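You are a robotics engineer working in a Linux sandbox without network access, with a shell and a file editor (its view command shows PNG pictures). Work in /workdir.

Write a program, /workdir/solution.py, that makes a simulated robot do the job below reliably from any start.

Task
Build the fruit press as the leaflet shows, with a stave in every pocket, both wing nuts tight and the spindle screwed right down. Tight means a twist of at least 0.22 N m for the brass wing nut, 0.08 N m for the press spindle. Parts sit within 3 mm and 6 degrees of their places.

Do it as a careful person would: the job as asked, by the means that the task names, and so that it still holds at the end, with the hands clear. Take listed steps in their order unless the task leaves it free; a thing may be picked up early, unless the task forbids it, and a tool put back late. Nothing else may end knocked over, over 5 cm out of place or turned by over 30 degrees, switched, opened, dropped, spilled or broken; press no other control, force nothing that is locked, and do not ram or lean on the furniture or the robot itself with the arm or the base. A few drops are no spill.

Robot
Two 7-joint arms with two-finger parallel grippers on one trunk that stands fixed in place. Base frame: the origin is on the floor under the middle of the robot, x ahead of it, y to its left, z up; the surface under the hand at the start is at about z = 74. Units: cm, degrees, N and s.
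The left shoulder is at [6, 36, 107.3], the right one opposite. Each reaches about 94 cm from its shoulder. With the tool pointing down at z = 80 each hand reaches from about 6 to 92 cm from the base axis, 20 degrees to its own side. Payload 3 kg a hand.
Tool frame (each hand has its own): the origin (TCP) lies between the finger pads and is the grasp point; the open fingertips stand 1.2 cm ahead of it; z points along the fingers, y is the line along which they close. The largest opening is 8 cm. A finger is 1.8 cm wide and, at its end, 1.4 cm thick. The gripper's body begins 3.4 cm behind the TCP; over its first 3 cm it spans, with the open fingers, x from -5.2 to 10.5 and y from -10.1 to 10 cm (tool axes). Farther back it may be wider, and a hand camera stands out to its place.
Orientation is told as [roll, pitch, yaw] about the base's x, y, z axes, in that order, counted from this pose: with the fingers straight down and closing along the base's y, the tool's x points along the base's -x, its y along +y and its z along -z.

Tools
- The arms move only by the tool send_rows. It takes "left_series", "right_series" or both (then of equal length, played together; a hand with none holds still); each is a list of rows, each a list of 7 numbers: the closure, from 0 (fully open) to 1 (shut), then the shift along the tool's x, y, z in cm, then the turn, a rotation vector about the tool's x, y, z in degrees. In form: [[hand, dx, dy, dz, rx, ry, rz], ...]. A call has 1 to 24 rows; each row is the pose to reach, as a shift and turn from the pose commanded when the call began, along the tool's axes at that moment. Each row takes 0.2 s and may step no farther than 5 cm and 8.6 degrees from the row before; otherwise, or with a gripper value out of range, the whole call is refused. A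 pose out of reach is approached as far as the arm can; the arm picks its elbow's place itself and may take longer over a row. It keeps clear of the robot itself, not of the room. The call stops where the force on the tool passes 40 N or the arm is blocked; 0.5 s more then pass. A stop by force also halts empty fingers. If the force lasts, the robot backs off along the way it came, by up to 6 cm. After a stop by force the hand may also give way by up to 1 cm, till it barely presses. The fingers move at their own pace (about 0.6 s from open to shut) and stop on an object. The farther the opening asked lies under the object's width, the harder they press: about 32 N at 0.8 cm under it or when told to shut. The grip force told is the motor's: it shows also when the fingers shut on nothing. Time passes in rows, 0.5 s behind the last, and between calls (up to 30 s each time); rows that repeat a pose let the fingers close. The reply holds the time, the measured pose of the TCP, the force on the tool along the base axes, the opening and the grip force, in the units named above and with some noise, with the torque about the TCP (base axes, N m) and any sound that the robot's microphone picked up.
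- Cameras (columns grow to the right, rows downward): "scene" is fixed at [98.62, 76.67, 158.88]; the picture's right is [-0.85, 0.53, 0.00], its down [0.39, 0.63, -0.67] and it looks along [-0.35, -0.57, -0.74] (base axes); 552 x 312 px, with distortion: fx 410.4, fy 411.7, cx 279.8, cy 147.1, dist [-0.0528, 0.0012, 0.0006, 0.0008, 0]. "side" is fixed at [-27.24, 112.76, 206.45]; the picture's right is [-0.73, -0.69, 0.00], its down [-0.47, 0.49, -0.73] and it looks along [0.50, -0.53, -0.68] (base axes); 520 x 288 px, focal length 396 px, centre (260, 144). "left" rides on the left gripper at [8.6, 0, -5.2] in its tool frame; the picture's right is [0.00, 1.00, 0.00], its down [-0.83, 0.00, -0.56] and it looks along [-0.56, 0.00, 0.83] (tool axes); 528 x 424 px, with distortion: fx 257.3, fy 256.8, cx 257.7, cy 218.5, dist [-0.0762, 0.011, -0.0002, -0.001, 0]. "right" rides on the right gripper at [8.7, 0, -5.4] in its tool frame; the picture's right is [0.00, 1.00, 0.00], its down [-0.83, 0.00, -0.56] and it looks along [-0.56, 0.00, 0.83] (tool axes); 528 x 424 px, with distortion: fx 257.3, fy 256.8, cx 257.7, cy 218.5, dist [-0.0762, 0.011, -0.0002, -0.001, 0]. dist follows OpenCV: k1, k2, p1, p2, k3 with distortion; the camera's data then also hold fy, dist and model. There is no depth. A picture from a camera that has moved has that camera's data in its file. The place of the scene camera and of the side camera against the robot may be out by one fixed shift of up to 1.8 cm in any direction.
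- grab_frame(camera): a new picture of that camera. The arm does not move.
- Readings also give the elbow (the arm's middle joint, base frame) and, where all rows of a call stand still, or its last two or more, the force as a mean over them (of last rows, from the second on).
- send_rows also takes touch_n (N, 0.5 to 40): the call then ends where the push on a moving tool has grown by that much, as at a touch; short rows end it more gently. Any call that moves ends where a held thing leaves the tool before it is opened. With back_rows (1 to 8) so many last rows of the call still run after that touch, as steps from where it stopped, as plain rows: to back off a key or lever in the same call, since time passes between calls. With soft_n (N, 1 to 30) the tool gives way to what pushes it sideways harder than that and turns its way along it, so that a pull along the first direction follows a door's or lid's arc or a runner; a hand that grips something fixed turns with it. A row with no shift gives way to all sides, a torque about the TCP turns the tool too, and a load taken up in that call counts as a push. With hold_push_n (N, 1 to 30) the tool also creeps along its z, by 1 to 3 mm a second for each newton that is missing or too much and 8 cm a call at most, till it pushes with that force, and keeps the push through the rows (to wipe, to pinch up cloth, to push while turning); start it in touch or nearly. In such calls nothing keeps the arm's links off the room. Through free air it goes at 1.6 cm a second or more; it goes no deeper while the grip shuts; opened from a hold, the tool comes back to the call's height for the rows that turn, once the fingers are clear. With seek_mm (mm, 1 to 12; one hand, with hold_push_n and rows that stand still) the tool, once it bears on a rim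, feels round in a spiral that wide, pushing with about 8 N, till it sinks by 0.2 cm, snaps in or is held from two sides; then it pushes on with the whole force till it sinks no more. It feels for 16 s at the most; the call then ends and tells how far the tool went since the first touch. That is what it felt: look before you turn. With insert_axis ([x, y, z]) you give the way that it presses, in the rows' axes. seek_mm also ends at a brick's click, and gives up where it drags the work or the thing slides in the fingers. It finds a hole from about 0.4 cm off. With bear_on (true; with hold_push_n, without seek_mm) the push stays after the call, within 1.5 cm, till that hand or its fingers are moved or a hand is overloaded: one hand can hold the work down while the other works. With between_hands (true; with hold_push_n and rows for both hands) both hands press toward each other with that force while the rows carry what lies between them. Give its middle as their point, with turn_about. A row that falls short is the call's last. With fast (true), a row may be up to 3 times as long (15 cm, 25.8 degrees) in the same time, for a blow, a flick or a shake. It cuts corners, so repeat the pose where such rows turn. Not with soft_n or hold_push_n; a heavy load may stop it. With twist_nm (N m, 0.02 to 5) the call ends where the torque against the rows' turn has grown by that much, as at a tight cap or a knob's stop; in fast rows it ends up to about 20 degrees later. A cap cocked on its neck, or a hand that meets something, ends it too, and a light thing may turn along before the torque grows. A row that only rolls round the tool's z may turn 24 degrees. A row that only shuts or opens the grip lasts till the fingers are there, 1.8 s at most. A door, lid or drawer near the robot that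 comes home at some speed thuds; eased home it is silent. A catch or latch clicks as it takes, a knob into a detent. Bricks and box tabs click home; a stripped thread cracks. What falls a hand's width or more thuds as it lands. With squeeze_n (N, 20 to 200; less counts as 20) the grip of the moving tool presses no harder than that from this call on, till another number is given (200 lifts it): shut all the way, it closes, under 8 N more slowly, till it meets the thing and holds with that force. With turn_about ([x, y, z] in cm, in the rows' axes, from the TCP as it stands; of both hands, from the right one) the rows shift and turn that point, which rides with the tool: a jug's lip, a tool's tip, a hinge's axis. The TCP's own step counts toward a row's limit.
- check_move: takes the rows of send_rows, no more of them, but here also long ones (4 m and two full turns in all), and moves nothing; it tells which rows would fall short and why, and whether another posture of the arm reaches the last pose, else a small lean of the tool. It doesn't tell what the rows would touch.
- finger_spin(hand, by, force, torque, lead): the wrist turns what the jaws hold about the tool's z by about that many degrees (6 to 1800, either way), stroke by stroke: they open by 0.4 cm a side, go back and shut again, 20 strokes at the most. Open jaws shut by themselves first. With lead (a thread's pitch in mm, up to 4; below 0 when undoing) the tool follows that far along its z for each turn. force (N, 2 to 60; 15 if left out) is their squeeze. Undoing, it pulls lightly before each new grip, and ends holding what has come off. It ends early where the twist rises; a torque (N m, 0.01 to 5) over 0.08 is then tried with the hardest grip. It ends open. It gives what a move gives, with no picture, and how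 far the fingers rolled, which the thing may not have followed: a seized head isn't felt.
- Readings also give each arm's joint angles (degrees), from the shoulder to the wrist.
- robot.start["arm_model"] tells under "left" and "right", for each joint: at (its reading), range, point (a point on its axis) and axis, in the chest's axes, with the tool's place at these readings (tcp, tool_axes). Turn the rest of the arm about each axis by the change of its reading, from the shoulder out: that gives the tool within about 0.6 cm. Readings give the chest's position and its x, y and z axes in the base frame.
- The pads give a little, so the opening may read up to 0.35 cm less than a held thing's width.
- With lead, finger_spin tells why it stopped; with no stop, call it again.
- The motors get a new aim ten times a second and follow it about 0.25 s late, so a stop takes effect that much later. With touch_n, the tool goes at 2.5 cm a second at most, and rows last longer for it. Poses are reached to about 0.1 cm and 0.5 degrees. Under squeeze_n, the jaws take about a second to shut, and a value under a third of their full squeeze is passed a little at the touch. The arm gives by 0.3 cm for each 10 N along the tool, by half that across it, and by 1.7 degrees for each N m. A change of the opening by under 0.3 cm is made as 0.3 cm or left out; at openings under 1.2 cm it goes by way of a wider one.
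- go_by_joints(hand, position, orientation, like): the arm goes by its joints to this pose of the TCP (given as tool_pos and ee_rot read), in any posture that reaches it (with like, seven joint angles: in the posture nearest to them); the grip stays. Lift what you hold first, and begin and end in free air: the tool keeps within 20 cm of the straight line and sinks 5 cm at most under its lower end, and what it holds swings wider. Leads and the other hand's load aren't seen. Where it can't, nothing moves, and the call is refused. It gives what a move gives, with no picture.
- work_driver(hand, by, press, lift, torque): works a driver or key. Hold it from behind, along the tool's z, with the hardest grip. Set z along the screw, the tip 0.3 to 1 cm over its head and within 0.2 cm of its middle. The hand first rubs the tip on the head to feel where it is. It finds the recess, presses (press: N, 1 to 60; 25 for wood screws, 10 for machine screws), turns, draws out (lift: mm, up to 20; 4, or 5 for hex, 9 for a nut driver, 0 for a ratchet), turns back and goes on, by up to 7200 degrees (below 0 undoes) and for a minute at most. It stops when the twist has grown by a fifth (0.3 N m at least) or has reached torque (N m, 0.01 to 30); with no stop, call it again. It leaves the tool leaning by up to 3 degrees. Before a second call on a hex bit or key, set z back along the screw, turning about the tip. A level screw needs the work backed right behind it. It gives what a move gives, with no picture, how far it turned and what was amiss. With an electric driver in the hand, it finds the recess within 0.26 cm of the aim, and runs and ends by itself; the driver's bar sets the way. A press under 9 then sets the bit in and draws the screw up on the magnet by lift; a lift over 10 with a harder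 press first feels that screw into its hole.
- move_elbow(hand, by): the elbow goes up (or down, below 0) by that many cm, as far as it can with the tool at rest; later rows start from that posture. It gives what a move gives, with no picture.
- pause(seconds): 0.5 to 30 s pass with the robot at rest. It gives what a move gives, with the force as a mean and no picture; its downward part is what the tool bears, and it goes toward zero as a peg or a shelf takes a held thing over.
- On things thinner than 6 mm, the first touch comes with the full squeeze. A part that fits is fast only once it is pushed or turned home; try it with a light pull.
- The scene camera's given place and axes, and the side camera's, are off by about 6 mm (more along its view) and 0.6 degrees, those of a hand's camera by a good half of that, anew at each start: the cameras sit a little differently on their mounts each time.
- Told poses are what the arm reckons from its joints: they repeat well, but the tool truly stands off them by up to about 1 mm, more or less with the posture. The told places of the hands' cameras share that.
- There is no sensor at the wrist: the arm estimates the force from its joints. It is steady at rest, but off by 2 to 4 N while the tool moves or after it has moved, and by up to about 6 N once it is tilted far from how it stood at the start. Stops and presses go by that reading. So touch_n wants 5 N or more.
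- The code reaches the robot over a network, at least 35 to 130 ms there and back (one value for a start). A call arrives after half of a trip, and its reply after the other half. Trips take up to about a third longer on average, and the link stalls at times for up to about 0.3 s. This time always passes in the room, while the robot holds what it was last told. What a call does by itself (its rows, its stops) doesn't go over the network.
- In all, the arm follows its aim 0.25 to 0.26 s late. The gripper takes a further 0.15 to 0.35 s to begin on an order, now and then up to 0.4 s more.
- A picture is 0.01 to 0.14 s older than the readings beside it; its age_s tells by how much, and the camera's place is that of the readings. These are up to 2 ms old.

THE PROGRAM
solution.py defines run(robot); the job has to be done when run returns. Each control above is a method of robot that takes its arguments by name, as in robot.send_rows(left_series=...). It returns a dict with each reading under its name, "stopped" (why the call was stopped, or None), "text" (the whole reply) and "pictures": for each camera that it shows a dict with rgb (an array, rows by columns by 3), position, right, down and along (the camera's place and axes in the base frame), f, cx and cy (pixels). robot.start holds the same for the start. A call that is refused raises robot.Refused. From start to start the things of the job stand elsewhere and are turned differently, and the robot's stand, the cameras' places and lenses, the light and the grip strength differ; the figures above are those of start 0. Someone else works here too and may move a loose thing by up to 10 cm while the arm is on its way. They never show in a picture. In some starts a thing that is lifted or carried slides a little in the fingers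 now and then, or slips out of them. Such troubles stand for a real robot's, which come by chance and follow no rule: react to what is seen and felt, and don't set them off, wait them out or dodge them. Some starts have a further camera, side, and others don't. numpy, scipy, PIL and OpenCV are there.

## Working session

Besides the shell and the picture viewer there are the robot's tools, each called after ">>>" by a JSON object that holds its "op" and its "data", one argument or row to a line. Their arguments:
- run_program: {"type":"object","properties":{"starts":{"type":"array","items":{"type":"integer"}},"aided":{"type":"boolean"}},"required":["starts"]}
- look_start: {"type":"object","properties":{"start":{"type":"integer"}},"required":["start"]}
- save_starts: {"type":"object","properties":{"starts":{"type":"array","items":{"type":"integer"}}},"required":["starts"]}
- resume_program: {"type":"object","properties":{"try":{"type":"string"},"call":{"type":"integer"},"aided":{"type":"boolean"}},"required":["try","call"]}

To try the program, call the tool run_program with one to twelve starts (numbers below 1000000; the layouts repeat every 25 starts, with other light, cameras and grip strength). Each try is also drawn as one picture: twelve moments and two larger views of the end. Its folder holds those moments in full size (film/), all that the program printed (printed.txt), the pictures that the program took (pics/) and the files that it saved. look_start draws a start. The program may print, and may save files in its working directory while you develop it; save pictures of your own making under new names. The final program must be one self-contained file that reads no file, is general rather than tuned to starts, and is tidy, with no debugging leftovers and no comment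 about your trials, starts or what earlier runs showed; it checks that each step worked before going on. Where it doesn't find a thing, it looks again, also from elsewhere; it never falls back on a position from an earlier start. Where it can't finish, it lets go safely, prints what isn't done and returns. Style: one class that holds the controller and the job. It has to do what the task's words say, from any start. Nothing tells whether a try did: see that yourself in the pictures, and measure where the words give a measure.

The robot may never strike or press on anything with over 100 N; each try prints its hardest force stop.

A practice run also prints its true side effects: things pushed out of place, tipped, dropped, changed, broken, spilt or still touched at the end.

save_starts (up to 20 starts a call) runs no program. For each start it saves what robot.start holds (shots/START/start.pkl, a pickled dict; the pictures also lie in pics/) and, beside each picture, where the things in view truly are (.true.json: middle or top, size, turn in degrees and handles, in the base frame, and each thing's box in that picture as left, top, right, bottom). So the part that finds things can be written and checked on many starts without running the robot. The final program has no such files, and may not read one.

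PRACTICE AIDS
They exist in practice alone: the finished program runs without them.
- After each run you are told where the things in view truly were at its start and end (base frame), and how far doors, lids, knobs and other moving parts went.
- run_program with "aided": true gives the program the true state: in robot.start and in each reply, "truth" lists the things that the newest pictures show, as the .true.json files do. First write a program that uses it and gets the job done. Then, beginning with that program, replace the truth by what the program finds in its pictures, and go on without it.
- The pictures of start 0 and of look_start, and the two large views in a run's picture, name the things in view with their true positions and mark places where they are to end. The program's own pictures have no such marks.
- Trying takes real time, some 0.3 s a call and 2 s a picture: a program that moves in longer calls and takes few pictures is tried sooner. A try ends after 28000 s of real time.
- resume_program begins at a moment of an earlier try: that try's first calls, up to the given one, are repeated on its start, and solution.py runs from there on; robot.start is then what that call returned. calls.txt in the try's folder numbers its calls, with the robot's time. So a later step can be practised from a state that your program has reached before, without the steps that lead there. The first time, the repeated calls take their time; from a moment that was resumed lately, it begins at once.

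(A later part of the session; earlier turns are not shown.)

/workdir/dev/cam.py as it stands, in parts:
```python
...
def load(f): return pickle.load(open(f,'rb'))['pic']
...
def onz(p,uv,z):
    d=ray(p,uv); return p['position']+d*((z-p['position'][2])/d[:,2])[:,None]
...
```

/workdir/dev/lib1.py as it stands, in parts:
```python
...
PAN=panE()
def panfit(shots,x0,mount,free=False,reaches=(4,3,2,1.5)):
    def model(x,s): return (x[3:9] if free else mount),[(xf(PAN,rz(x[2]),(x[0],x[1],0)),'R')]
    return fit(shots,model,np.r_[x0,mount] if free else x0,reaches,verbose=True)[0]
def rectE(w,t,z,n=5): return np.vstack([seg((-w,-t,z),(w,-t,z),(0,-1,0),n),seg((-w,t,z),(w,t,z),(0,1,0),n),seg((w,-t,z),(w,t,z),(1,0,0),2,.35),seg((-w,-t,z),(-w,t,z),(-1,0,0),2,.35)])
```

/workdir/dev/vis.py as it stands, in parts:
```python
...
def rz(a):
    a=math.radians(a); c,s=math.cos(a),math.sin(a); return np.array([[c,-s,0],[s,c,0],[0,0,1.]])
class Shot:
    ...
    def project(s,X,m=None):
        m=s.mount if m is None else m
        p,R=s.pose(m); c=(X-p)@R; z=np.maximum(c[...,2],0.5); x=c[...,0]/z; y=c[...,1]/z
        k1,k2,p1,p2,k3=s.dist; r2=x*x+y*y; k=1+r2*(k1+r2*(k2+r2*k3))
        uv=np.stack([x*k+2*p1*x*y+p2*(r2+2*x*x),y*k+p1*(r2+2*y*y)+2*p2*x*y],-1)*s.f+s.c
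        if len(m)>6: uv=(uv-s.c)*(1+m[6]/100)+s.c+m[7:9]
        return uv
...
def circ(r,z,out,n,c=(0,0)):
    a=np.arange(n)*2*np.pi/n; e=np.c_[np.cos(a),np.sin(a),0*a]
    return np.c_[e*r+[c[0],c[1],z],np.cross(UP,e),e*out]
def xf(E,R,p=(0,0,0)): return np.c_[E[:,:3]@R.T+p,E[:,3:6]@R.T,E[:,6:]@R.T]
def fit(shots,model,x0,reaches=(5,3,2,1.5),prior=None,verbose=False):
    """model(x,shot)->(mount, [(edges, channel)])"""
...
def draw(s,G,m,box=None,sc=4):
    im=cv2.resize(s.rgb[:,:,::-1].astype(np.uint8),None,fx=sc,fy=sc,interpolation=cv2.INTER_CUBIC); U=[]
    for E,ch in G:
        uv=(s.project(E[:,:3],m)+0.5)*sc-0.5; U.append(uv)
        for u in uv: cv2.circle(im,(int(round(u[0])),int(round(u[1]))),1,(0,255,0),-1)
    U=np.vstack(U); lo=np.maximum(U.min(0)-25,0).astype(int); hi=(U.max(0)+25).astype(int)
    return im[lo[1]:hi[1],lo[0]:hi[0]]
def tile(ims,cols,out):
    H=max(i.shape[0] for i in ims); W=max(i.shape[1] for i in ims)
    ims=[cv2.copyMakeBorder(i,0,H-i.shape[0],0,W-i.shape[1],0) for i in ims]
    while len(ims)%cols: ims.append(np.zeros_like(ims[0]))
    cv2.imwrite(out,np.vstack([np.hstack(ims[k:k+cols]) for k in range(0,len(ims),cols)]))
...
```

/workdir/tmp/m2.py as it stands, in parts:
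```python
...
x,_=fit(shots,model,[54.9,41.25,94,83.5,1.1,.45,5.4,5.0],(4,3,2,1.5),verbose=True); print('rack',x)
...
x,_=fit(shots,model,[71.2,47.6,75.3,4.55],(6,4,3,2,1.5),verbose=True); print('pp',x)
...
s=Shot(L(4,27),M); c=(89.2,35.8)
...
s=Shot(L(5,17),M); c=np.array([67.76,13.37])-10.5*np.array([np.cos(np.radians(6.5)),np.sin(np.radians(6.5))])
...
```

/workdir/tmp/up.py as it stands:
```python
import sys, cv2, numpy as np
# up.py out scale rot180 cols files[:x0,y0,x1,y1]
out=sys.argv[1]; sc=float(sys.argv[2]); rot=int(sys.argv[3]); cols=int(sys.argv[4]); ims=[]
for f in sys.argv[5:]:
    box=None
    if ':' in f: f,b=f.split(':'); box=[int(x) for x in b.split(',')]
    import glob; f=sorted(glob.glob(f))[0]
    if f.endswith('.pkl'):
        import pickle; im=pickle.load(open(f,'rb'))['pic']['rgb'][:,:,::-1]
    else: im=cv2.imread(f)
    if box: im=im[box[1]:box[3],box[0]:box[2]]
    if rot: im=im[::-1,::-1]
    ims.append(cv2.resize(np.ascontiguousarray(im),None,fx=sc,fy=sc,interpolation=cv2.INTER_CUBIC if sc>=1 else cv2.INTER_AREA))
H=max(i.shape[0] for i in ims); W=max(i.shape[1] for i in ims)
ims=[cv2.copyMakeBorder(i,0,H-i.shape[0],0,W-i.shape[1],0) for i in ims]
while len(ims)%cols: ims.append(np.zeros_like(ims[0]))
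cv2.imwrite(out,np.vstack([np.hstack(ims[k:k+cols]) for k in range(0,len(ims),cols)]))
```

View /workdir/tmp/c.png

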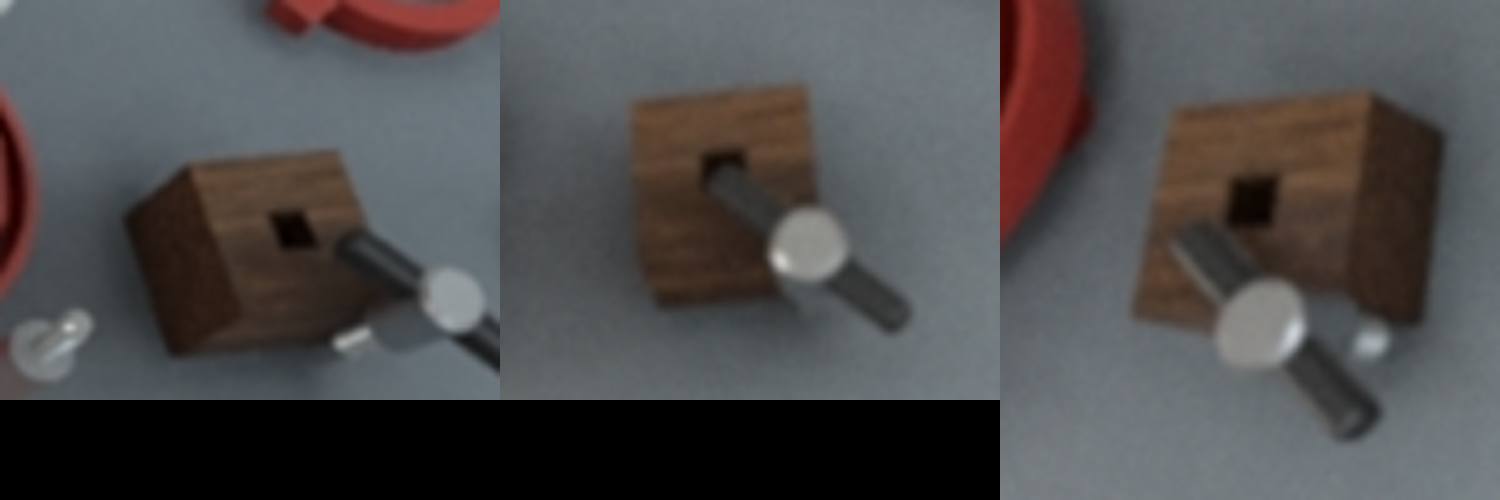

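View /workdir/tmp/a.png

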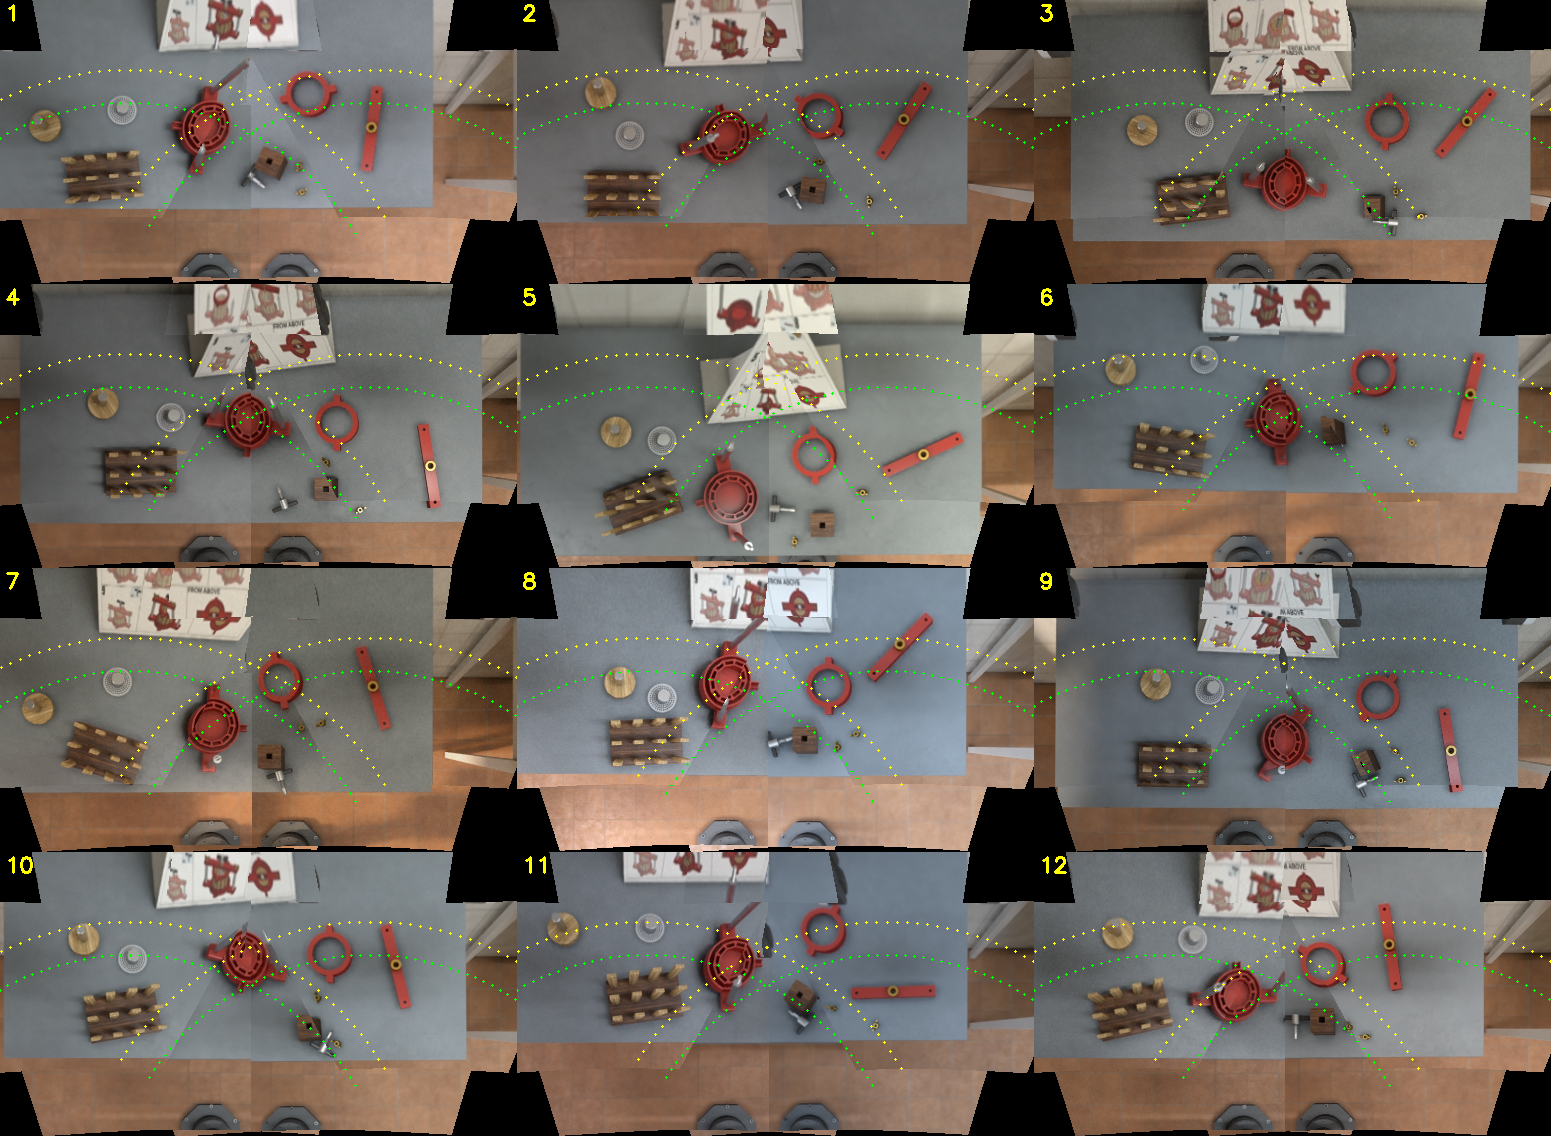

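View /workdir/tmp/b.png

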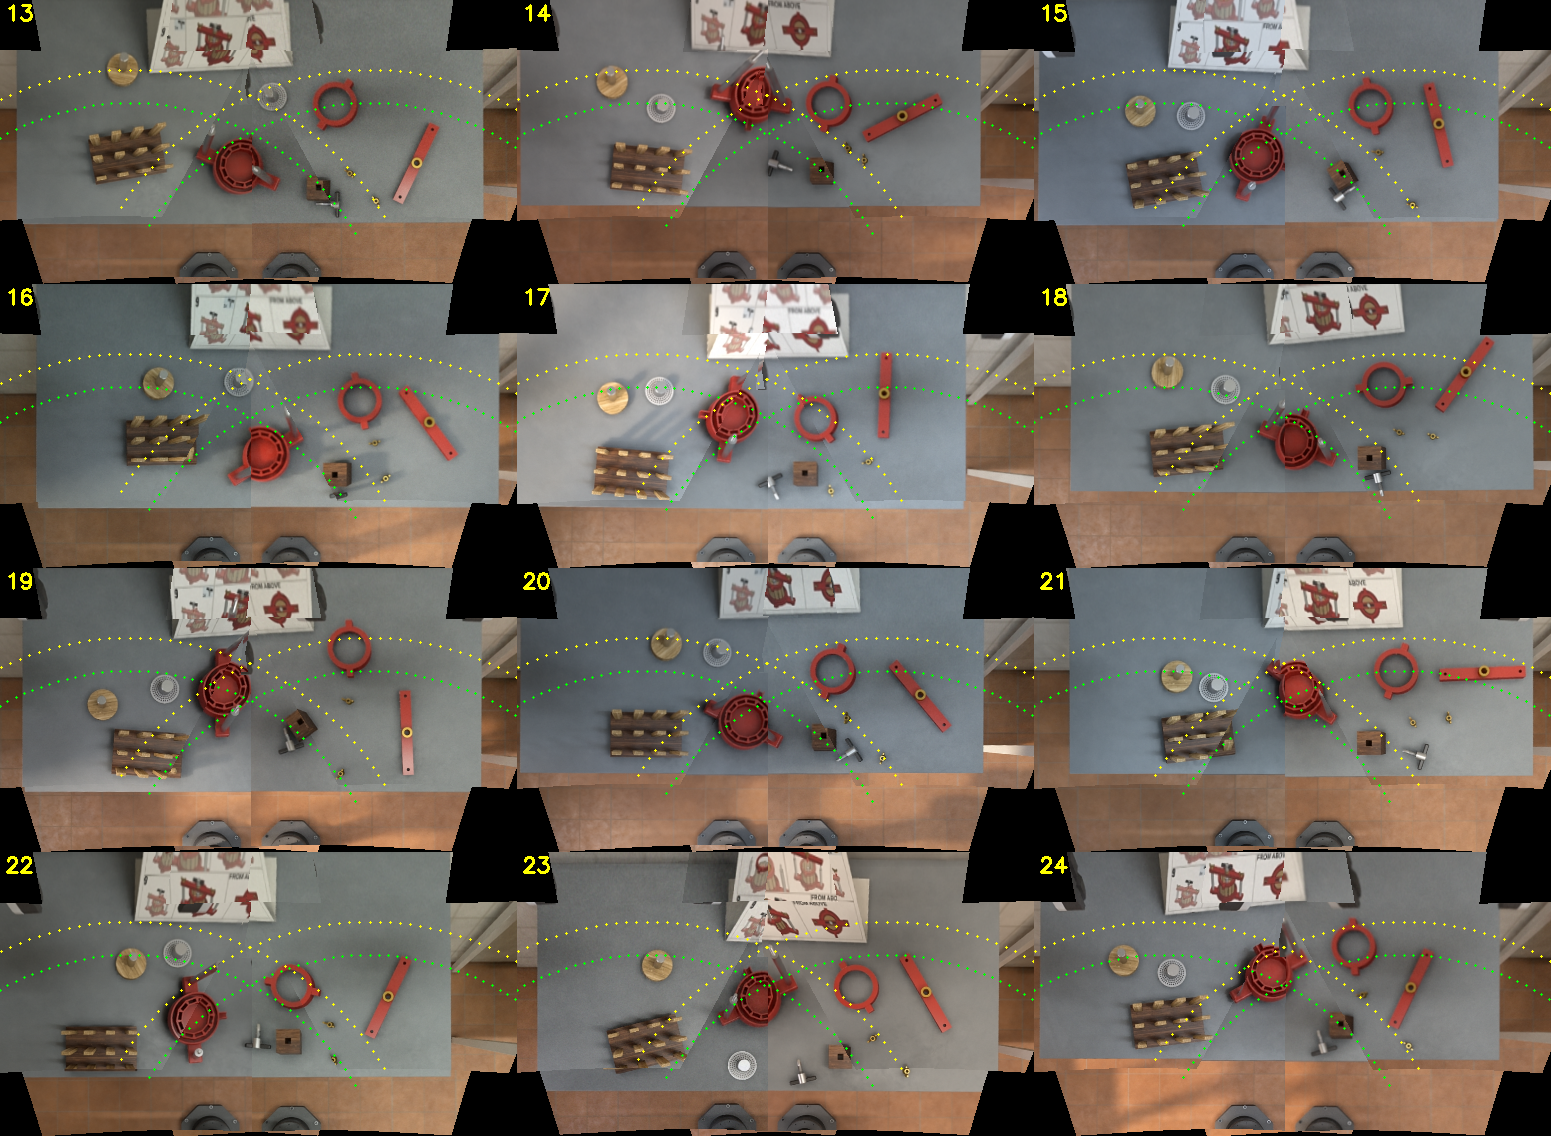

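```bash
cd /workdir
cat > dev/lib2.py <<'E'
R0 = np.diag([-1.0, 1.0, -1.0])
def rpy(r, p, y): return Rot.from_euler('xyz', [r, p, y], degrees=True).as_matrix() @ R0
def ori(yaw, pitch=0): return rpy(0, pitch, yaw)
def dirv(a): return rz(a)[:,0]
CAMP = np.array([8.6, 0, -5.2])
SH={'left':np.array([6,36,107.3]),'right':np.array([6,-36,107.3])}
np.set_printoptions(precision=3,suppress=True,linewidth=170)
def rv(R): return Rot.from_matrix(R).as_rotvec(degrees=True)
def rm(v): return Rot.from_rotvec(v,degrees=True).as_matrix()
class B:
    def __init__(s, robot):
        s.r = robot; s.last = robot.start; s.grip = {'left': 0., 'right': 0.}; s.n = 0
        s.mount={'left':np.zeros(6),'right':np.zeros(6),'scene':np.zeros(6),'side':np.zeros(6)}
        s.aim={h:s.pose(h) for h in SH}
    def pose(s, h): return np.array(s.last[h + '_tool_pos'], float), rpy(*s.last[h + '_ee_rot'])
    def call(s, name, **k):
        o = getattr(s.r, name)(**k)
        if 'left_tool_pos' in o: s.last = o
        return o
    def sync(s,h,g=1):
        (p,R),(q,Q)=s.aim[h],s.pose(h); s.aim[h]=(p+g*(q-p),rm(g*rv(Q@R.T))@R)
    def rows(s,h,rows,**k): return s.call('send_rows', **{h + '_series': [[float(x) for x in r] for r in rows]}, **k)
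    def move(s, h, p, R=None, grip=None, step=4.5, ang=8.0, tail=0, gain=0.5, **k):
        if grip is not None: s.grip[h] = grip
        p = np.array(p, float); R=s.aim[h][1] if R is None else R
        for _ in range(5):
            p0, Rc = s.aim[h]
            d = Rc.T @ (p - p0); r = rv(Rc.T @ R)
            n = max(1, math.ceil(np.linalg.norm(d) / step), math.ceil(np.linalg.norm(r) / ang)); m = min(n, 24-tail)
            rows = [[s.grip[h], *(d * i / n), *(r * i / n)] for i in range(1, m + 1)]
            o = s.rows(h,rows+rows[-1:]*tail,**k)
            s.aim[h]=(p0+Rc@d*m/n,Rc@rm(r*m/n))
            if 'out of reach' in o['text']: print('REACH',[x for x in o['text'].split('\n') if 'reach' in x]); s.sync(h); return o
            if o['stopped']:
                if 'touch_n' in k and np.linalg.norm(d)>0.01:
                    e=Rc@d/np.linalg.norm(d); s.aim[h]=(p0+e*(e@(s.pose(h)[0]-p0)),s.aim[h][1])
                else: s.sync(h)
                return o
            s.sync(h,gain)
            if m == n: return o
    def err(s,h,p,R):
        p0,Rc=s.pose(h); return np.r_[p0-p,rv(Rc@R.T)]
    def exact(s,h,p,R,n=3,verbose=False,**k):
        s.move(h,p,R,**k)
        for i in range(n):
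            e=s.err(h,p,R)
            if verbose: print('   err',e)
            if abs(e[:3]).max()<0.03 and abs(e[3:]).max()<0.2: break
            s.move(h,p,R)
        return s.err(h,p,R)
    def shift(s,h,d,**k): return s.move(h,s.aim[h][0]+d,**k)
    def snap(s, cam, tag=''):
        o = s.call('grab_frame', camera=cam); pic = o['pictures'][cam]; s.n += 1
        pickle.dump({'pic': pic, 'read': {k: v for k, v in s.last.items() if k != 'pictures'}, 'truth': o.get('truth')}, open(f'v{s.n:03d}_{cam}_{tag}.pkl', 'wb'))
        s.truth=o.get('truth')
        return Shot(pic,s.mount[cam])
    def view(s, h, target, dist, elev, az, tag=''):
        R = ori(az,elev-56); along = R @ np.array([-0.56, 0, 0.83])
        s.move(h, np.array(target) - along * dist - R @ CAMP, R,tail=1)
        return s.snap(h, tag)
    def st(s, h, tag=''):
        l = s.last
        extra=[x for x in l['text'].split('\n') if not x.startswith(('left_','right_','clock','chest','left joints','right joints'))]
        print(tag, 't', l['clock'], 'p', l[h+'_tool_pos'], 'r', l[h+'_ee_rot'], 'F', l.get(h+'_mean force',l[h+'_contact_force']), 'M', l[h+'_torque'], 'gap', l[h+'_finger_gap'], 'ff', l[h+'_finger_force'], (l['stopped'] or '')[:110], [x for x in extra if x!=l['stopped']] or '')
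    def hold(s, h, grip=None, n=1, **k):
        if grip is not None: s.grip[h] = grip
        return s.rows(h,[[s.grip[h], 0, 0, 0, 0, 0, 0]] * n, **k)
E
sed -n '/^def panE/,$p' dev/lib1.py >> dev/lib2.py
python3 - <<'E'
import sys; sys.path.insert(0,'/workdir/dev')
from cam import *
import glob
L=lambda i:load(glob.glob(f'/workdir/runs/004_start0/v{i:03d}*')[0])
print('block',onz(L(7),[185,240],79),'nut1',onz(L(7),[181,137],75.3),'nut2',onz(L(7),[109,258],75.3),'hub',onz(L(7),[265,207],75.2),'tip',onz(L(7),[338,215],74.5))
print('beam',onz(L(16),[[174,251],[154,118],[195,339]],75.3),'hoop',onz(L(14),[[273,220],[282,140],[265,298]],75.6))
E
```

```text
block [[ 55.09339845 -10.69621583  79.        ]] nut1 [[ 47.7712551  -11.90772019  75.3       ]] nut2 [[ 57.2847593 -18.1002135  75.3      ]] hub [[53.15701354 -5.46824873 75.2       ]] tip [[53.83427826  0.49726261 74.5       ]]
beam [[ 84.07361027 -39.57202748  75.3       ]
 [ 72.45755915 -39.97659436  75.3       ]
 [ 94.57223007 -38.57286505  75.3       ]] hoop [[ 72.24023295 -11.63908817  75.6       ]
 [ 65.14253554 -10.91750611  75.6       ]
 [ 79.94766618 -12.32083092  75.6       ]]
```

```bash
cd /workdir; cat > dev/e2.py <<'E'
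def run(robot):
    b = B(robot); h='right'; pan=np.array([67.765,13.373,6.41])
    b.move('left', (50,50,104), ori(0))
    for az,el,d in ((0,75,26),(-45,65,26),(40,62,28),(90,70,27),(140,80,28),(70,56,36)):
        b.view(h,(*pan[:2],78),d,el,az,'pan')
    for az,el,d in ((90,75,20),(0,60,20),(-70,60,20),(150,50,22)): b.view(h,(53.3,-4,75),d,el,az,'spindle')
    for az,el,d in ((90,80,17),(0,56,18),(-50,45,20),(40,45,20)): b.view(h,(47.8,-11.9,75),d,el,az,'nut')
    for az,el,d in ((0,70,22),(80,56,22),(-60,50,22)): b.view(h,(72.3,-11.6,75),d,el,az,'hoop')
    for az,el,d in ((0,56,24),(-50,56,22),(60,50,20),(90,80,22)): b.view(h,(82 if az<90 else 80,-39.4,75),d,el,az,'beam')
    b.move(h,(50,-45,104),ori(0))
    h='left'; R=ori(pan[2]-45)
    b.move(h,(*pan[:2],100),R,grip=0.6); b.exact(h,(*pan[:2],82),R,verbose=True); b.snap(h,'well')
    b.move(h,(*pan[:2],78.6),R,step=1,touch_n=8); b.st(h,'in well')
    b.hold(h,0,n=6); b.st(h,'spread'); b.snap(h,'spread'); b.hold(h,n=3); b.st(h,'spread')
    for k in range(3): b.shift(h,(-1,2.5,0),step=1,gain=0); b.st(h,'drag')
    b.snap(h,'dragged'); print([t for t in b.truth if 'pan' in t['name']])
    for k in range(4): b.move(h,b.aim[h][0],rz(-12)@b.aim[h][1],ang=4,gain=0); b.st(h,'turn')
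    b.snap(h,'turned'); print([t for t in b.truth if 'pan' in t['name']])
    b.hold(h,0.6); b.shift(h,(0,0,18)); b.snap(h,'done'); print([t for t in b.truth if 'pan' in t['name']])
E
cat dev/vis.py dev/lib2.py dev/e2.py > solution.py; python3 -c "import json;print(json.load(open('shots/0/pics/000_scene.true.json')))" 2>/dev/null | head -c 600; ls shots/0 shots/0/pics
```

```text
{'time_s': 0.0, 'things': [{'name': 'press pan', 'centre': [67.7, 14.7, 81.7], 'size': [25.6, 17.6, 15.4], 'yaw': -173.0, 'tilt': 0, 'foot_top_z': [74.0, 89.4], 'box': [204, 103, 291, 189]}, {'name': 'drain plate', 'centre': [89.2, 35.8, 75.3], 'size': [8.7, 8.7, 2.6], 'yaw': 173.0, 'tilt': 0, 'foot_top_z': [74.0, 76.6], 'box': [194, 252, 234, 290]}, {'name': 'beech stave', 'centre': [49.4, 49.0, 79.0], 'size': [2.2, 0.9, 9.0], 'yaw': -86.0, 'tilt': 0, 'foot_top_z': [74.5, 83.5], 'box': [390, 204, 407, 230]}, {'name': 'beech stave', 'centre': [49.7, 43.6, 79.0], 'size': [2.2, 0.9, 9.0], 'yaw':shots/0:
pics
start.pkl

shots/0/pics:
000_left.json
000_left.png
000_left.true.json
000_right.json
000_right.png
000_right.true.json
000_scene.json
000_scene.png
000_scene.true.json
000_side.json
000_side.png
000_side.true.json
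```

>>> {"op": "run_program", "data": {
  "starts": [0],
  "aided": true
}}

```text
start 0: the program ran to its end; ended at 88 s after 66 calls; force stops 1, the hardest at 40 N; side effects: none; picture: runs/009_start0/film.png
truly, at the start (base frame, cm): press pan middle [67.7, 14.7, 81.7], turned -173.0 degrees; drain plate middle [89.2, 35.8, 75.3], turned 173.0 degrees; beech stave middle [49.4, 49.0, 79.0], turned -86.0 degrees; beech stave middle [49.7, 43.6, 79.0], turned -86.0 degrees; beech stave middle [50.1, 38.2, 79.0], turned -86.0 degrees; beech stave middle [50.5, 32.8, 79.0], turned -86.0 degrees; beech stave middle [54.4, 49.3, 79.0], turned -86.0 degrees; beech stave middle [54.7, 43.9, 79.0], turned -86.0 degrees; beech stave middle [55.1, 38.6, 79.0], turned -86.0 degrees; beech stave middle [55.5, 33.2, 79.0], turned -86.0 degrees; beech stave middle [59.3, 49.7, 79.0], turned -86.0 degrees; beech stave middle [59.7, 44.3, 79.0], turned -86.0 degrees; beech stave middle [60.1, 38.9, 79.0], turned -86.0 degrees; beech stave middle [60.5, 33.5, 79.0], turned -86.0 degrees; red hoop middle [72.5, -11.6, 74.8], turned -95.0 degrees; pressure plate middle [71.2, 47.6, 76.7], turned -87.0 degrees
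truly, at the end (base frame, cm): press pan middle [65.3, 20.6, 81.7], turned 156.0 degrees; drain plate middle [89.2, 35.8, 75.3], turned 173.0 degrees; beech stave middle [49.4, 49.0, 79.0], turned -86.0 degrees; beech stave middle [49.7, 43.6, 79.0], turned -86.0 degrees; beech stave middle [50.1, 38.2, 79.0], turned -86.0 degrees; beech stave middle [50.5, 32.8, 79.0], turned -86.0 degrees; beech stave middle [54.4, 49.3, 79.0], turned -86.0 degrees; beech stave middle [54.7, 43.9, 79.0], turned -86.0 degrees; beech stave middle [55.1, 38.6, 79.0], turned -86.0 degrees; beech stave middle [55.5, 33.2, 79.0], turned -86.0 degrees; beech stave middle [59.3, 49.7, 79.0], turned -86.0 degrees; beech stave middle [59.7, 44.3, 79.0], turned -86.0 degrees; beech stave middle [60.1, 38.9, 79.0], turned -86.0 degrees; beech stave middle [60.5, 33.5, 79.0], turned -86.0 degrees; red hoop middle [72.5, -11.6, 74.8], turned -95.0 degrees; pressure plate middle [71.2, 47.6, 76.7], turned -87.0 degrees
s far as the arm can: row 6 (row 6: the arm is stretched; short by 0.7 cm and 7.0 degrees)']
REACH ['right hand out of reach, approached as far as the arm can: row 9 (row 9: joint 7 at its end (1 is at the shoulder); short by 0.5 cm and 10.0 degrees)']
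REACH ['right hand out of reach, approached as far as the arm can: row 1 (row 1: joint 7 at its end (1 is at the shoulder); short by 0.5 cm and 8.0 degrees)']
   err [-0.015 -0.043 -0.08   0.078 -0.062 -0.11 ]
   err [-0.025 -0.053  0.04   0.078 -0.062 -0.11 ]
   err [-0.025 -0.053  0.03   0.078 -0.062 -0.11 ]
in well t 68.3 p [67.76, 13.42, 78.6] r [-0.3, 0.0, -38.4] F [-0.7, -0.2, 0.6] M [0.08, 0.12, 0.03] gap 3.2 ff 0.1  
spread t 74.8 p [67.76, 13.43, 78.61] r [-0.2, 0.0, -38.4] F [-0.41, 0.18, 0.52] M [0.02, 0.09, 0.02] gap 6.02 ff 0.0  
spread t 76.0 p [67.76, 13.43, 78.61] r [-0.2, 0.0, -38.4] F [-0.34, 0.32, 0.51] M [0.1, 0.1, 0.04] gap 6.02 ff 0.1  
drag t 77.2 p [66.7, 14.97, 78.46] r [0.0, -0.5, -39.3] F [2.9, -15.1, -6.2] M [-0.59, 0.34, -0.13] gap 6.02 ff 0.0  
drag t 78.5 p [65.81, 17.11, 78.4] r [-0.2, -0.1, -39.2] F [-1.3, 2.4, 1.2] M [0.09, -0.13, -0.04] gap 6.02 ff 0.0 stopped in row 3 (left hand): the force on the tool passed its limit at 40 N (the readings are from after the  ['stops so far: 1, the hardest at 40 N']
drag t 79.7 p [64.84, 18.72, 78.32] r [-0.1, -0.2, -39.5] F [8.5, -14.2, -15.8] M [0.13, 0.19, -0.06] gap 6.02 ff 0.1  ['stops so far: 1, the hardest at 40 N']
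[{'name': 'press pan', 'centre': [65.0, 19.8, 81.7], 'size': [25.6, 17.6, 15.4], 'yaw': -175.0, 'tilt': 0, 'foot_top_z': [74.0, 89.4]}]
turn t 81.1 p [64.7, 19.24, 78.31] r [-0.1, 0.2, -49.1] F [-1.8, -4.8, -2.4] M [0.16, 0.19, 1.14] gap 5.96 ff 0.1  ['stops so far: 1, the hardest at 40 N']
turn t 82.4 p [64.75, 19.41, 78.27] r [-0.1, -0.1, -60.8] F [-4.4, -1.8, -0.6] M [-0.07, -0.08, 1.46] gap 5.88 ff 0.1  ['stops so far: 1, the hardest at 40 N']
turn t 83.8 p [64.79, 19.44, 78.27] r [0.0, 0.0, -73.2] F [-3.8, -0.2, -0.8] M [0.16, -0.03, 1.29] gap 5.85 ff 0.0  ['stops so far: 1, the hardest at 40 N']
turn t 85.1 p [64.81, 19.5, 78.27] r [-0.1, -0.2, -85.0] F [0.0, -1.8, -3.5] M [0.35, 0.37, 1.52] gap 5.85 ff 0.1  ['stops so far: 1, the hardest at 40 N']
[{'name': 'press pan', 'centre': [65.3, 20.6, 81.7], 'size': [25.6, 17.6, 15.4], 'yaw': 157.0, 'tilt': 0, 'foot_top_z': [74.0, 89.4]}]
[{'name': 'press pan', 'centre': [65.3, 20.6, 81.7], 'size': [25.6, 17.6, 15.4], 'yaw': 156.0, 'tilt': 0, 'foot_top_z': [74.0, 89.4]}]
```

```bash
cd /workdir; ls runs/009_start0; grep -n "stopped in" -A1 runs/009_start0/printed.txt | cut -c1-300; python3 tmp/up.py tmp/a.png 1 0 3 'runs/009_start0/v023*' 'runs/009_start0/v024*' 'runs/009_start0/v025*' 'runs/009_start0/v007*' 'runs/009_start0/v008*' 'runs/009_start0/v012*'
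```

```text
calls.txt
film
film.png
pics
printed.txt
solution.py
v001_right_pan.pkl
v002_right_pan.pkl
v003_right_pan.pkl
v004_right_pan.pkl
v005_right_pan.pkl
v006_right_pan.pkl
v007_right_spindle.pkl
v008_right_spindle.pkl
v009_right_spindle.pkl
v010_right_spindle.pkl
v011_right_nut.pkl
v012_right_nut.pkl
v013_right_nut.pkl
v014_right_nut.pkl
v015_right_hoop.pkl
v016_right_hoop.pkl
v017_right_hoop.pkl
v018_right_beam.pkl
v019_right_beam.pkl
v020_right_beam.pkl
v021_right_beam.pkl
v022_left_well.pkl
v023_left_spread.pkl
v024_left_dragged.pkl
v025_left_turned.pkl
v026_left_done.pkl
12:drag t 78.5 p [65.81, 17.11, 78.4] r [-0.2, -0.1, -39.2] F [-1.3, 2.4, 1.2] M [0.09, -0.13, -0.04] gap 6.02 ff 0.0 stopped in row 3 (left hand): the force on the tool passed its limit at 40 N (the readings are from after the  ['stops so far: 1, the hardest at 40 N']
13-drag t 79.7 p [64.84, 18.72, 78.32] r [-0.1, -0.2, -39.5] F [8.5, -14.2, -15.8] M [0.13, 0.19, -0.06] gap 6.02 ff 0.1  ['stops so far: 1, the hardest at 40 N']
```

View /workdir/tmp/a.png

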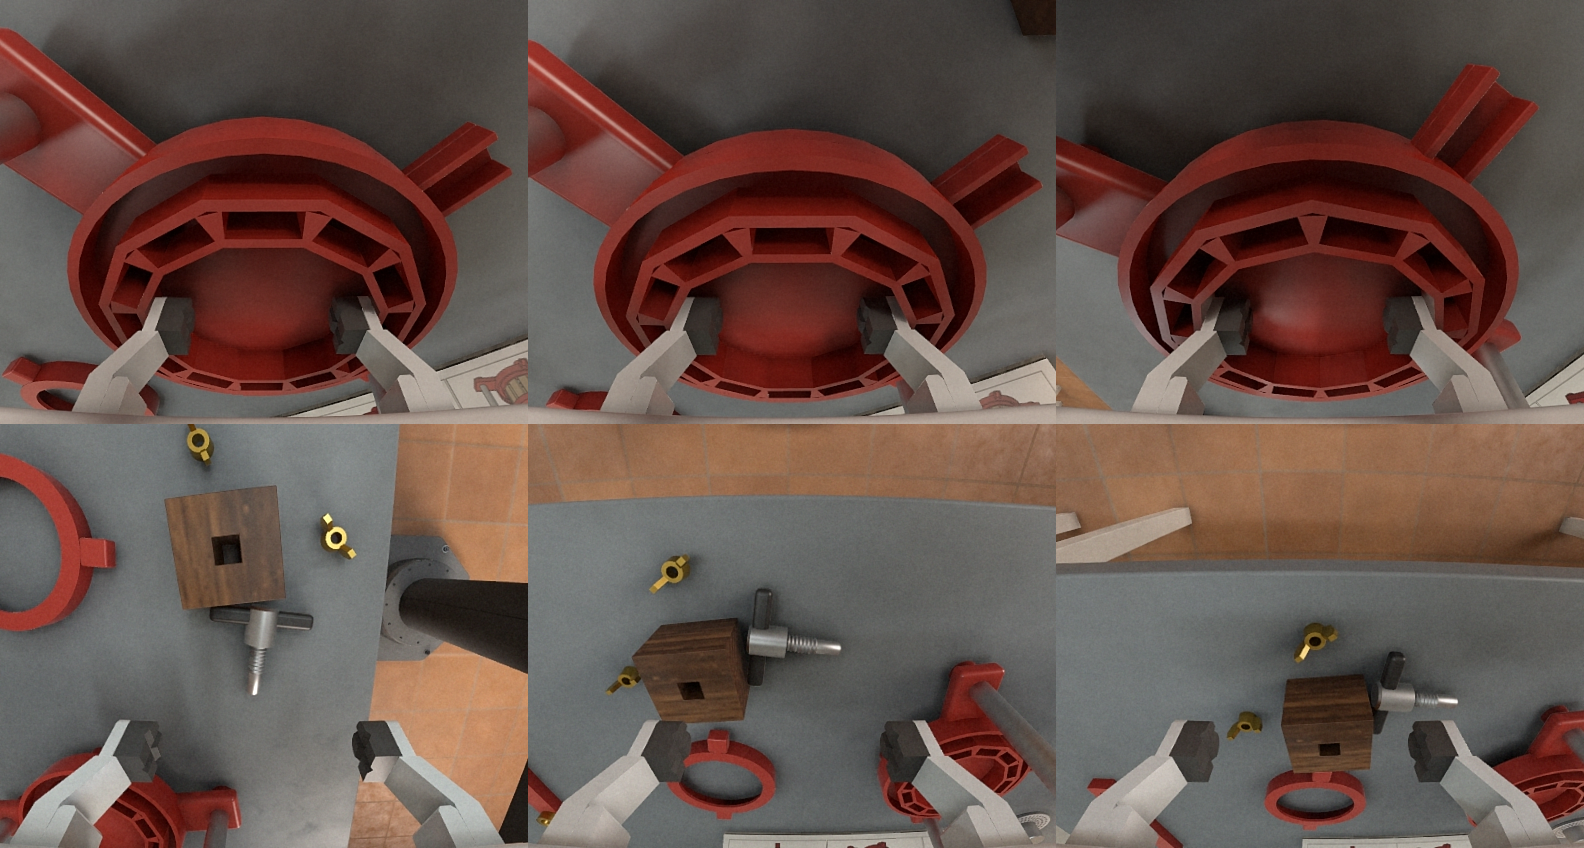

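```bash
cd /workdir
cat > tmp/g1.py <<'E'
import sys; sys.path.insert(0,'dev')
exec(open('dev/vis.py').read()); exec(open('dev/lib2.py').read())
sh=[Shot(L(9,i),np.zeros(6)) for i in range(1,7)]
def model(x,s): return x[3:],[(xf(PAN,rz(x[2]),(x[0],x[1],0)),'R')]
x,_=fit(sh,model,np.r_[67.765,13.373,6.41,np.zeros(6)],(8,5,3,2,1.5),verbose=True); print(x)
x2,_=fit(sh,model,np.r_[x,0,0,0],(2,1.5),verbose=True); print(x2)
for s in sh: print(panfit([s],x[:3],x[3:]))
m=x[3:]
def rect(s,c,z,half,res,yaw=0):
    n=int(2*half/res); g=(np.arange(n)-n/2)*res
    X=np.array([c[0],c[1],z])+g[None,:,None]*dirv(yaw)-g[:,None,None]*dirv(yaw+90)
    uv=s.project(X).astype(np.float32); im=cv2.remap(s.rgb[:,:,::-1].astype(np.uint8),uv[...,0],uv[...,1],cv2.INTER_CUBIC)
    for k in range(-int(half),int(half)+1):
        for j in range(-int(half),int(half)+1): cv2.circle(im,(int(n/2+k/res),int(n/2+j/res)),1,(0,255,0),-1)
    return im
ims=[rect(Shot(L(9,i),m),(53.3,-3.3),75.1,5,0.025,84) for i in (7,8,9,10)]+[rect(Shot(L(9,i),m),(47.8,-11.9),75.35,2.5,0.0125) for i in (11,12,13,14)]
tile(ims,4,'tmp/a.png')
E
python3 tmp/g1.py
```

```text
n 1512 med 0.152 inl 1.0
[67.8   13.432  5.165  0.113 -0.14   0.159  0.127 -0.2    1.252]
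n 1512 med 0.151 inl 1.0
[67.8   13.43   5.144  0.111 -0.134  0.439 -0.217 -0.496  1.274 -1.033 -1.342  1.668]
n 252 med 0.079 inl 1.0
[67.786 13.419  5.169]
n 252 med 0.1 inl 1.0
[67.787 13.43   5.13 ]
n 252 med 0.098 inl 1.0
[67.811 13.453  5.153]
n 252 med 0.102 inl 1.0
[67.797 13.454  5.164]
n 252 med 0.075 inl 1.0
[67.814 13.391  5.194]
n 252 med 0.128 inl 1.0
[67.824 13.442  5.185]
```

View /workdir/tmp/a.png

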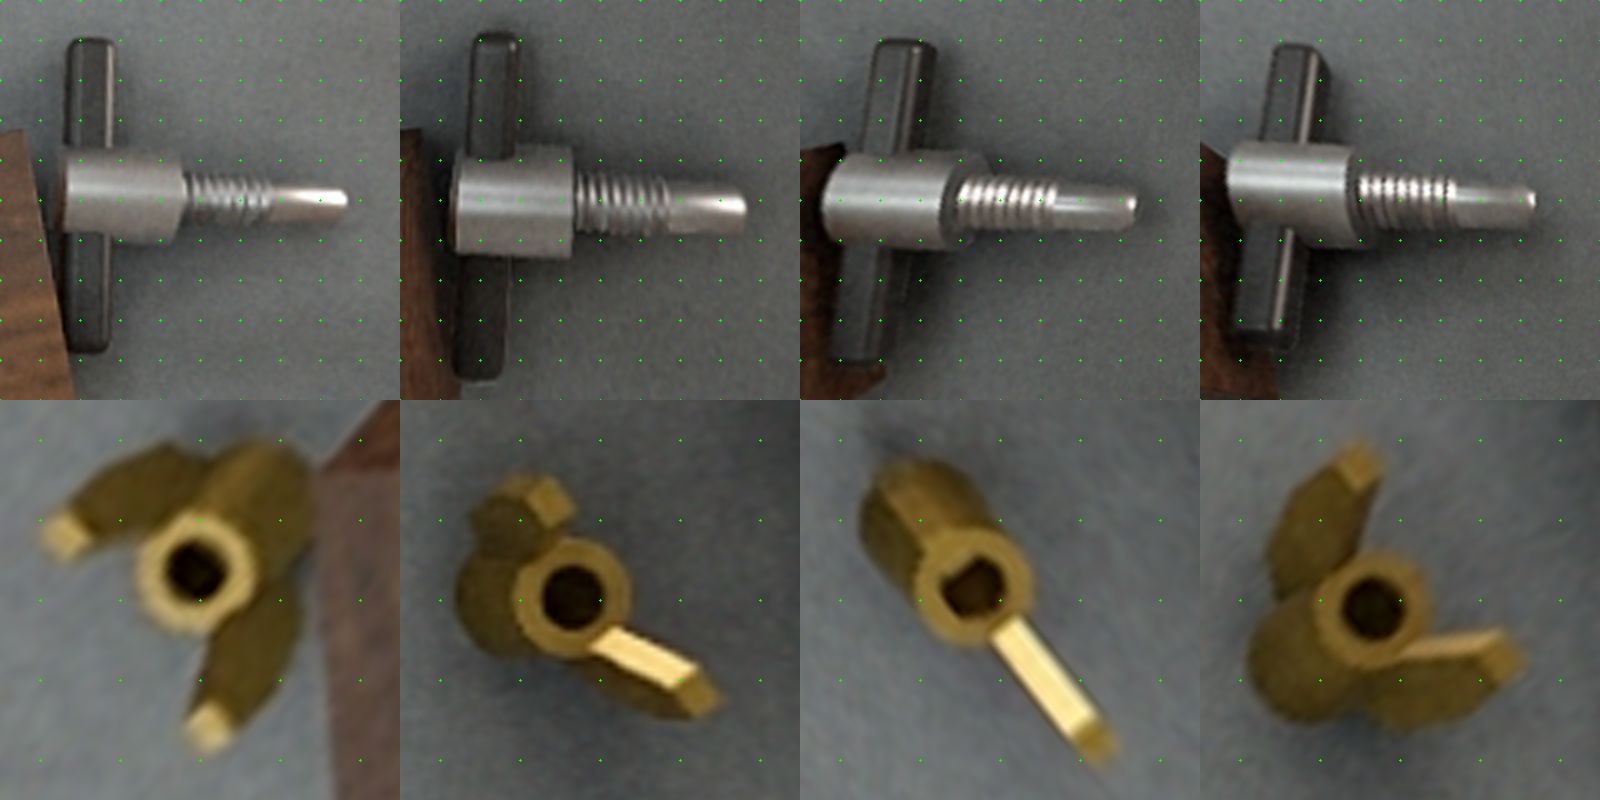

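```bash
cd /workdir; cat > tmp/g2.py <<'E'
import sys; sys.path.insert(0,'dev')
exec(open('dev/vis.py').read()); exec(open('dev/lib2.py').read())
def model(x,s): return x[3:],[(xf(PAN,rz(x[2]),(x[0],x[1],0)),'R')]
def cov(sh,x):
    # numeric jacobian of projected normal offsets
    J=[]
    for s in sh:
        m,G=model(x,s); E=G[0][0]; uv=s.project(E[:,:3],m); t=s.project(E[:,:3]+.02*E[:,3:6],m)-uv; t/=np.linalg.norm(t,axis=1)[:,None]; n=np.c_[-t[:,1],t[:,0]]
        J.append(np.stack([((s.project(model(x+1e-4*e,s)[1][0][0][:,:3],(x+1e-4*e)[3:])-uv)*n).sum(1)/1e-4 for e in np.eye(len(x))],1))
    J=np.vstack(J); return np.sqrt(np.diag(np.linalg.inv(J.T@J)))*0.25
for run,ids in ((9,range(1,7)),(5,range(6,16))):
    sh=[Shot(L(run,i),np.zeros(6)) for i in ids]
    x,_=fit(sh,model,np.r_[67.765,13.373,6.41,np.zeros(6)],(8,5,3,2,1.5),verbose=True); print(x); print('sd',cov(sh,x))
    for s in sh: print((np.r_[x[:2],78]-s.p0)@s.R0, s.R0[2])
    x,_=fit(sh,model,np.r_[x,0,0,0],(2,1.5),verbose=True); print(x); print('sd',cov(sh,x))
    for yaw in (5,6,7):
        x0=x[:9].copy(); x0[2]=yaw
        x1,_=fit(sh,model,x0,(3,2,1.5),prior=np.r_[0,0,1e7,np.zeros(6)],verbose=True); print(x1)
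E
python3 tmp/g2.py
```

```text
n 1512 med 0.152 inl 1.0
[67.8   13.432  5.165  0.113 -0.14   0.159  0.127 -0.2    1.252]
sd [0.001 0.001 0.052 0.011 0.01  0.004 0.019 0.022 0.048]
[ 2.683  1.501 27.819] [-0.005  0.312 -0.95 ]
[ 0.133 -0.074 26.44 ] [ 0.003  0.42  -0.907]
[ 0.038 -0.004 28.385] [-0.003  0.47  -0.882]
[-0.372 -0.269 27.463] [-0.01   0.383 -0.924]
[-0.177 -0.19  28.355] [ 0.004  0.175 -0.985]
[-0.071 -0.157 36.347] [-0.001  0.564 -0.826]
n 1512 med 0.151 inl 1.0
[67.8   13.43   5.144  0.111 -0.134  0.439 -0.217 -0.496  1.274 -1.033 -1.342  1.668]
sd [0.001 0.001 0.053 0.011 0.01  0.051 0.131 0.103 0.048 0.183 0.463 0.578]
n 1512 med 0.155 inl 1.0
[67.801 13.43   5.     0.126 -0.139  0.158  0.129 -0.226  1.389]
n 1512 med 0.17 inl 1.0
[67.793 13.439  6.     0.053 -0.147  0.162  0.111 -0.074  0.549]
n 1512 med 0.196 inl 0.96
[67.79  13.444  7.     0.002 -0.156  0.159  0.094  0.034 -0.353]
n 2517 med 0.145 inl 0.99
[67.763 13.372  6.926 -0.26  -0.364 -0.92  -0.172  0.252 -0.127]
sd [0.001 0.001 0.061 0.006 0.005 0.002 0.012 0.014 0.059]
[-0.024 -0.215 23.643] [ 0.003  0.093 -0.996]
[ 0.061 -0.058 27.674] [-0.005  0.566 -0.824]
[-0.078 -0.021 23.655] [-0.005  0.344 -0.939]
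[-0.166  0.195 21.698] [ 0.002  0.561 -0.828]
[-0.149 -0.039 19.602] [ 0.001  0.177 -0.984]
[-0.043  0.167 23.621] [-0.002  0.174 -0.985]
[-0.134  0.06  27.668] [ 0.001  0.505 -0.863]
[ 0.086 -0.11  27.583] [ 0.002  0.506 -0.863]
[ 0.103 -0.126 19.561] [ 0.001  0.092 -0.996]
[ 0.207  0.045 23.574] [-0.004  0.562 -0.827]
n 2517 med 0.141 inl 0.99
[67.762 13.372  6.794 -0.249 -0.356 -0.822 -0.093 -0.129  0.001 -0.445 -1.654 -0.257]
sd [0.001 0.001 0.065 0.006 0.005 0.019 0.072 0.075 0.063 0.082 0.326 0.315]
n 2516 med 0.193 inl 0.97
[67.764 13.376  5.    -0.186 -0.363 -0.92  -0.155  0.089  1.686]
n 2517 med 0.165 inl 0.98
[67.763 13.374  6.    -0.224 -0.363 -0.92  -0.164  0.171  0.743]
n 2517 med 0.144 inl 0.99
[67.763 13.372  7.    -0.263 -0.364 -0.919 -0.173  0.259 -0.196]
```

```bash
cd /workdir; cat > tmp/g3.py <<'E'
import sys; sys.path.insert(0,'dev')
exec(open('dev/vis.py').read()); exec(open('dev/lib2.py').read())
m=np.array([0.007,-0.155,0.159,0.096,0.023,-0.263])
S=lambda ids:[Shot(L(9,i),m) for i in ids]
ims=[]
def go(ids,mod,x0,reaches=(5,3,2,1.5),sc=3):
    sh=S(ids)
    def model(x,s): return m,[(xf(E,rz(x[2]),(x[0],x[1],0)),c) for E,c in mod(x[3:])]
    x,_=fit(sh,model,x0,reaches,verbose=True,prior=np.full(len(x0),1.0)); print(x)
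    for s in sh: ims.append(draw(s,model(x,s)[1],m,sc=sc))
def beam(g):
    z,d,r,zn,rn,ri=g
    return [(np.vstack([circ(r,z,1,12,(d,0)),circ(r,z,1,12,(-d,0))]),'R'),(circ(rn,zn,1,24),'G'),(circ(ri,zn,-1,16),'G')]
def beamh(g):
    z,d,r,zn,rn,ri=g
    return [(np.vstack([circ(r,z,-1,12,(d,0)),circ(r,z,-1,12,(-d,0))]),'R'),(circ(rn,zn,1,24),'G'),(circ(ri,zn,-1,16),'G')]
go((18,19,20,21),beamh,[83.4,-39.3,3.5,75.3,10.5,0.5,76.3,1.4,0.75],(9,6,4,3,2,1.5),2)
tile(ims,4,'tmp/a.png'); ims=[]
def nut(g):
    z,ro,ri,zt,rt,w=g
    return [(circ(ri,z,-1,16),'R'),(circ(ro,z,1,16)[[2,3,4,5,6,10,11,12,13,14]],'R')]+[(xf(rectE(w,.22,zt,2),np.eye(3),(k*rt,0,0)),'yel') for k in (1,-1)]
go((11,12,13,14),nut,[47.75,-11.9,-50,75.4,.72,.4,76.3,1.75,.22],(5,3,2,1.5),6)
def blk(g):
    z,w,h=g
    return [(rectE(w,w,z,6),'red'),(rectE(h,h,z,3)*[1,1,1,1,1,1,-1,-1,-1],'R')]
go((7,8,12),blk,[55.1,-10.7,8,79,3.1,.75],(9,5,3,2,1.5),3)
tile(ims,4,'tmp/b.png')
E
python3 tmp/g3.py
```

```text
n 255 med 0.19 inl 0.87
[ 83.375 -39.147   4.08   75.357  10.94    0.458  76.365   1.494   0.858]
n 160 med 0.314 inl 0.89
[ 47.634 -11.901 -50.469  75.087   0.748   0.401  75.96    1.412   0.272]
n 70 med 0.177 inl 0.93
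[ 55.054 -10.708   6.915  78.715   3.193   0.803]
```

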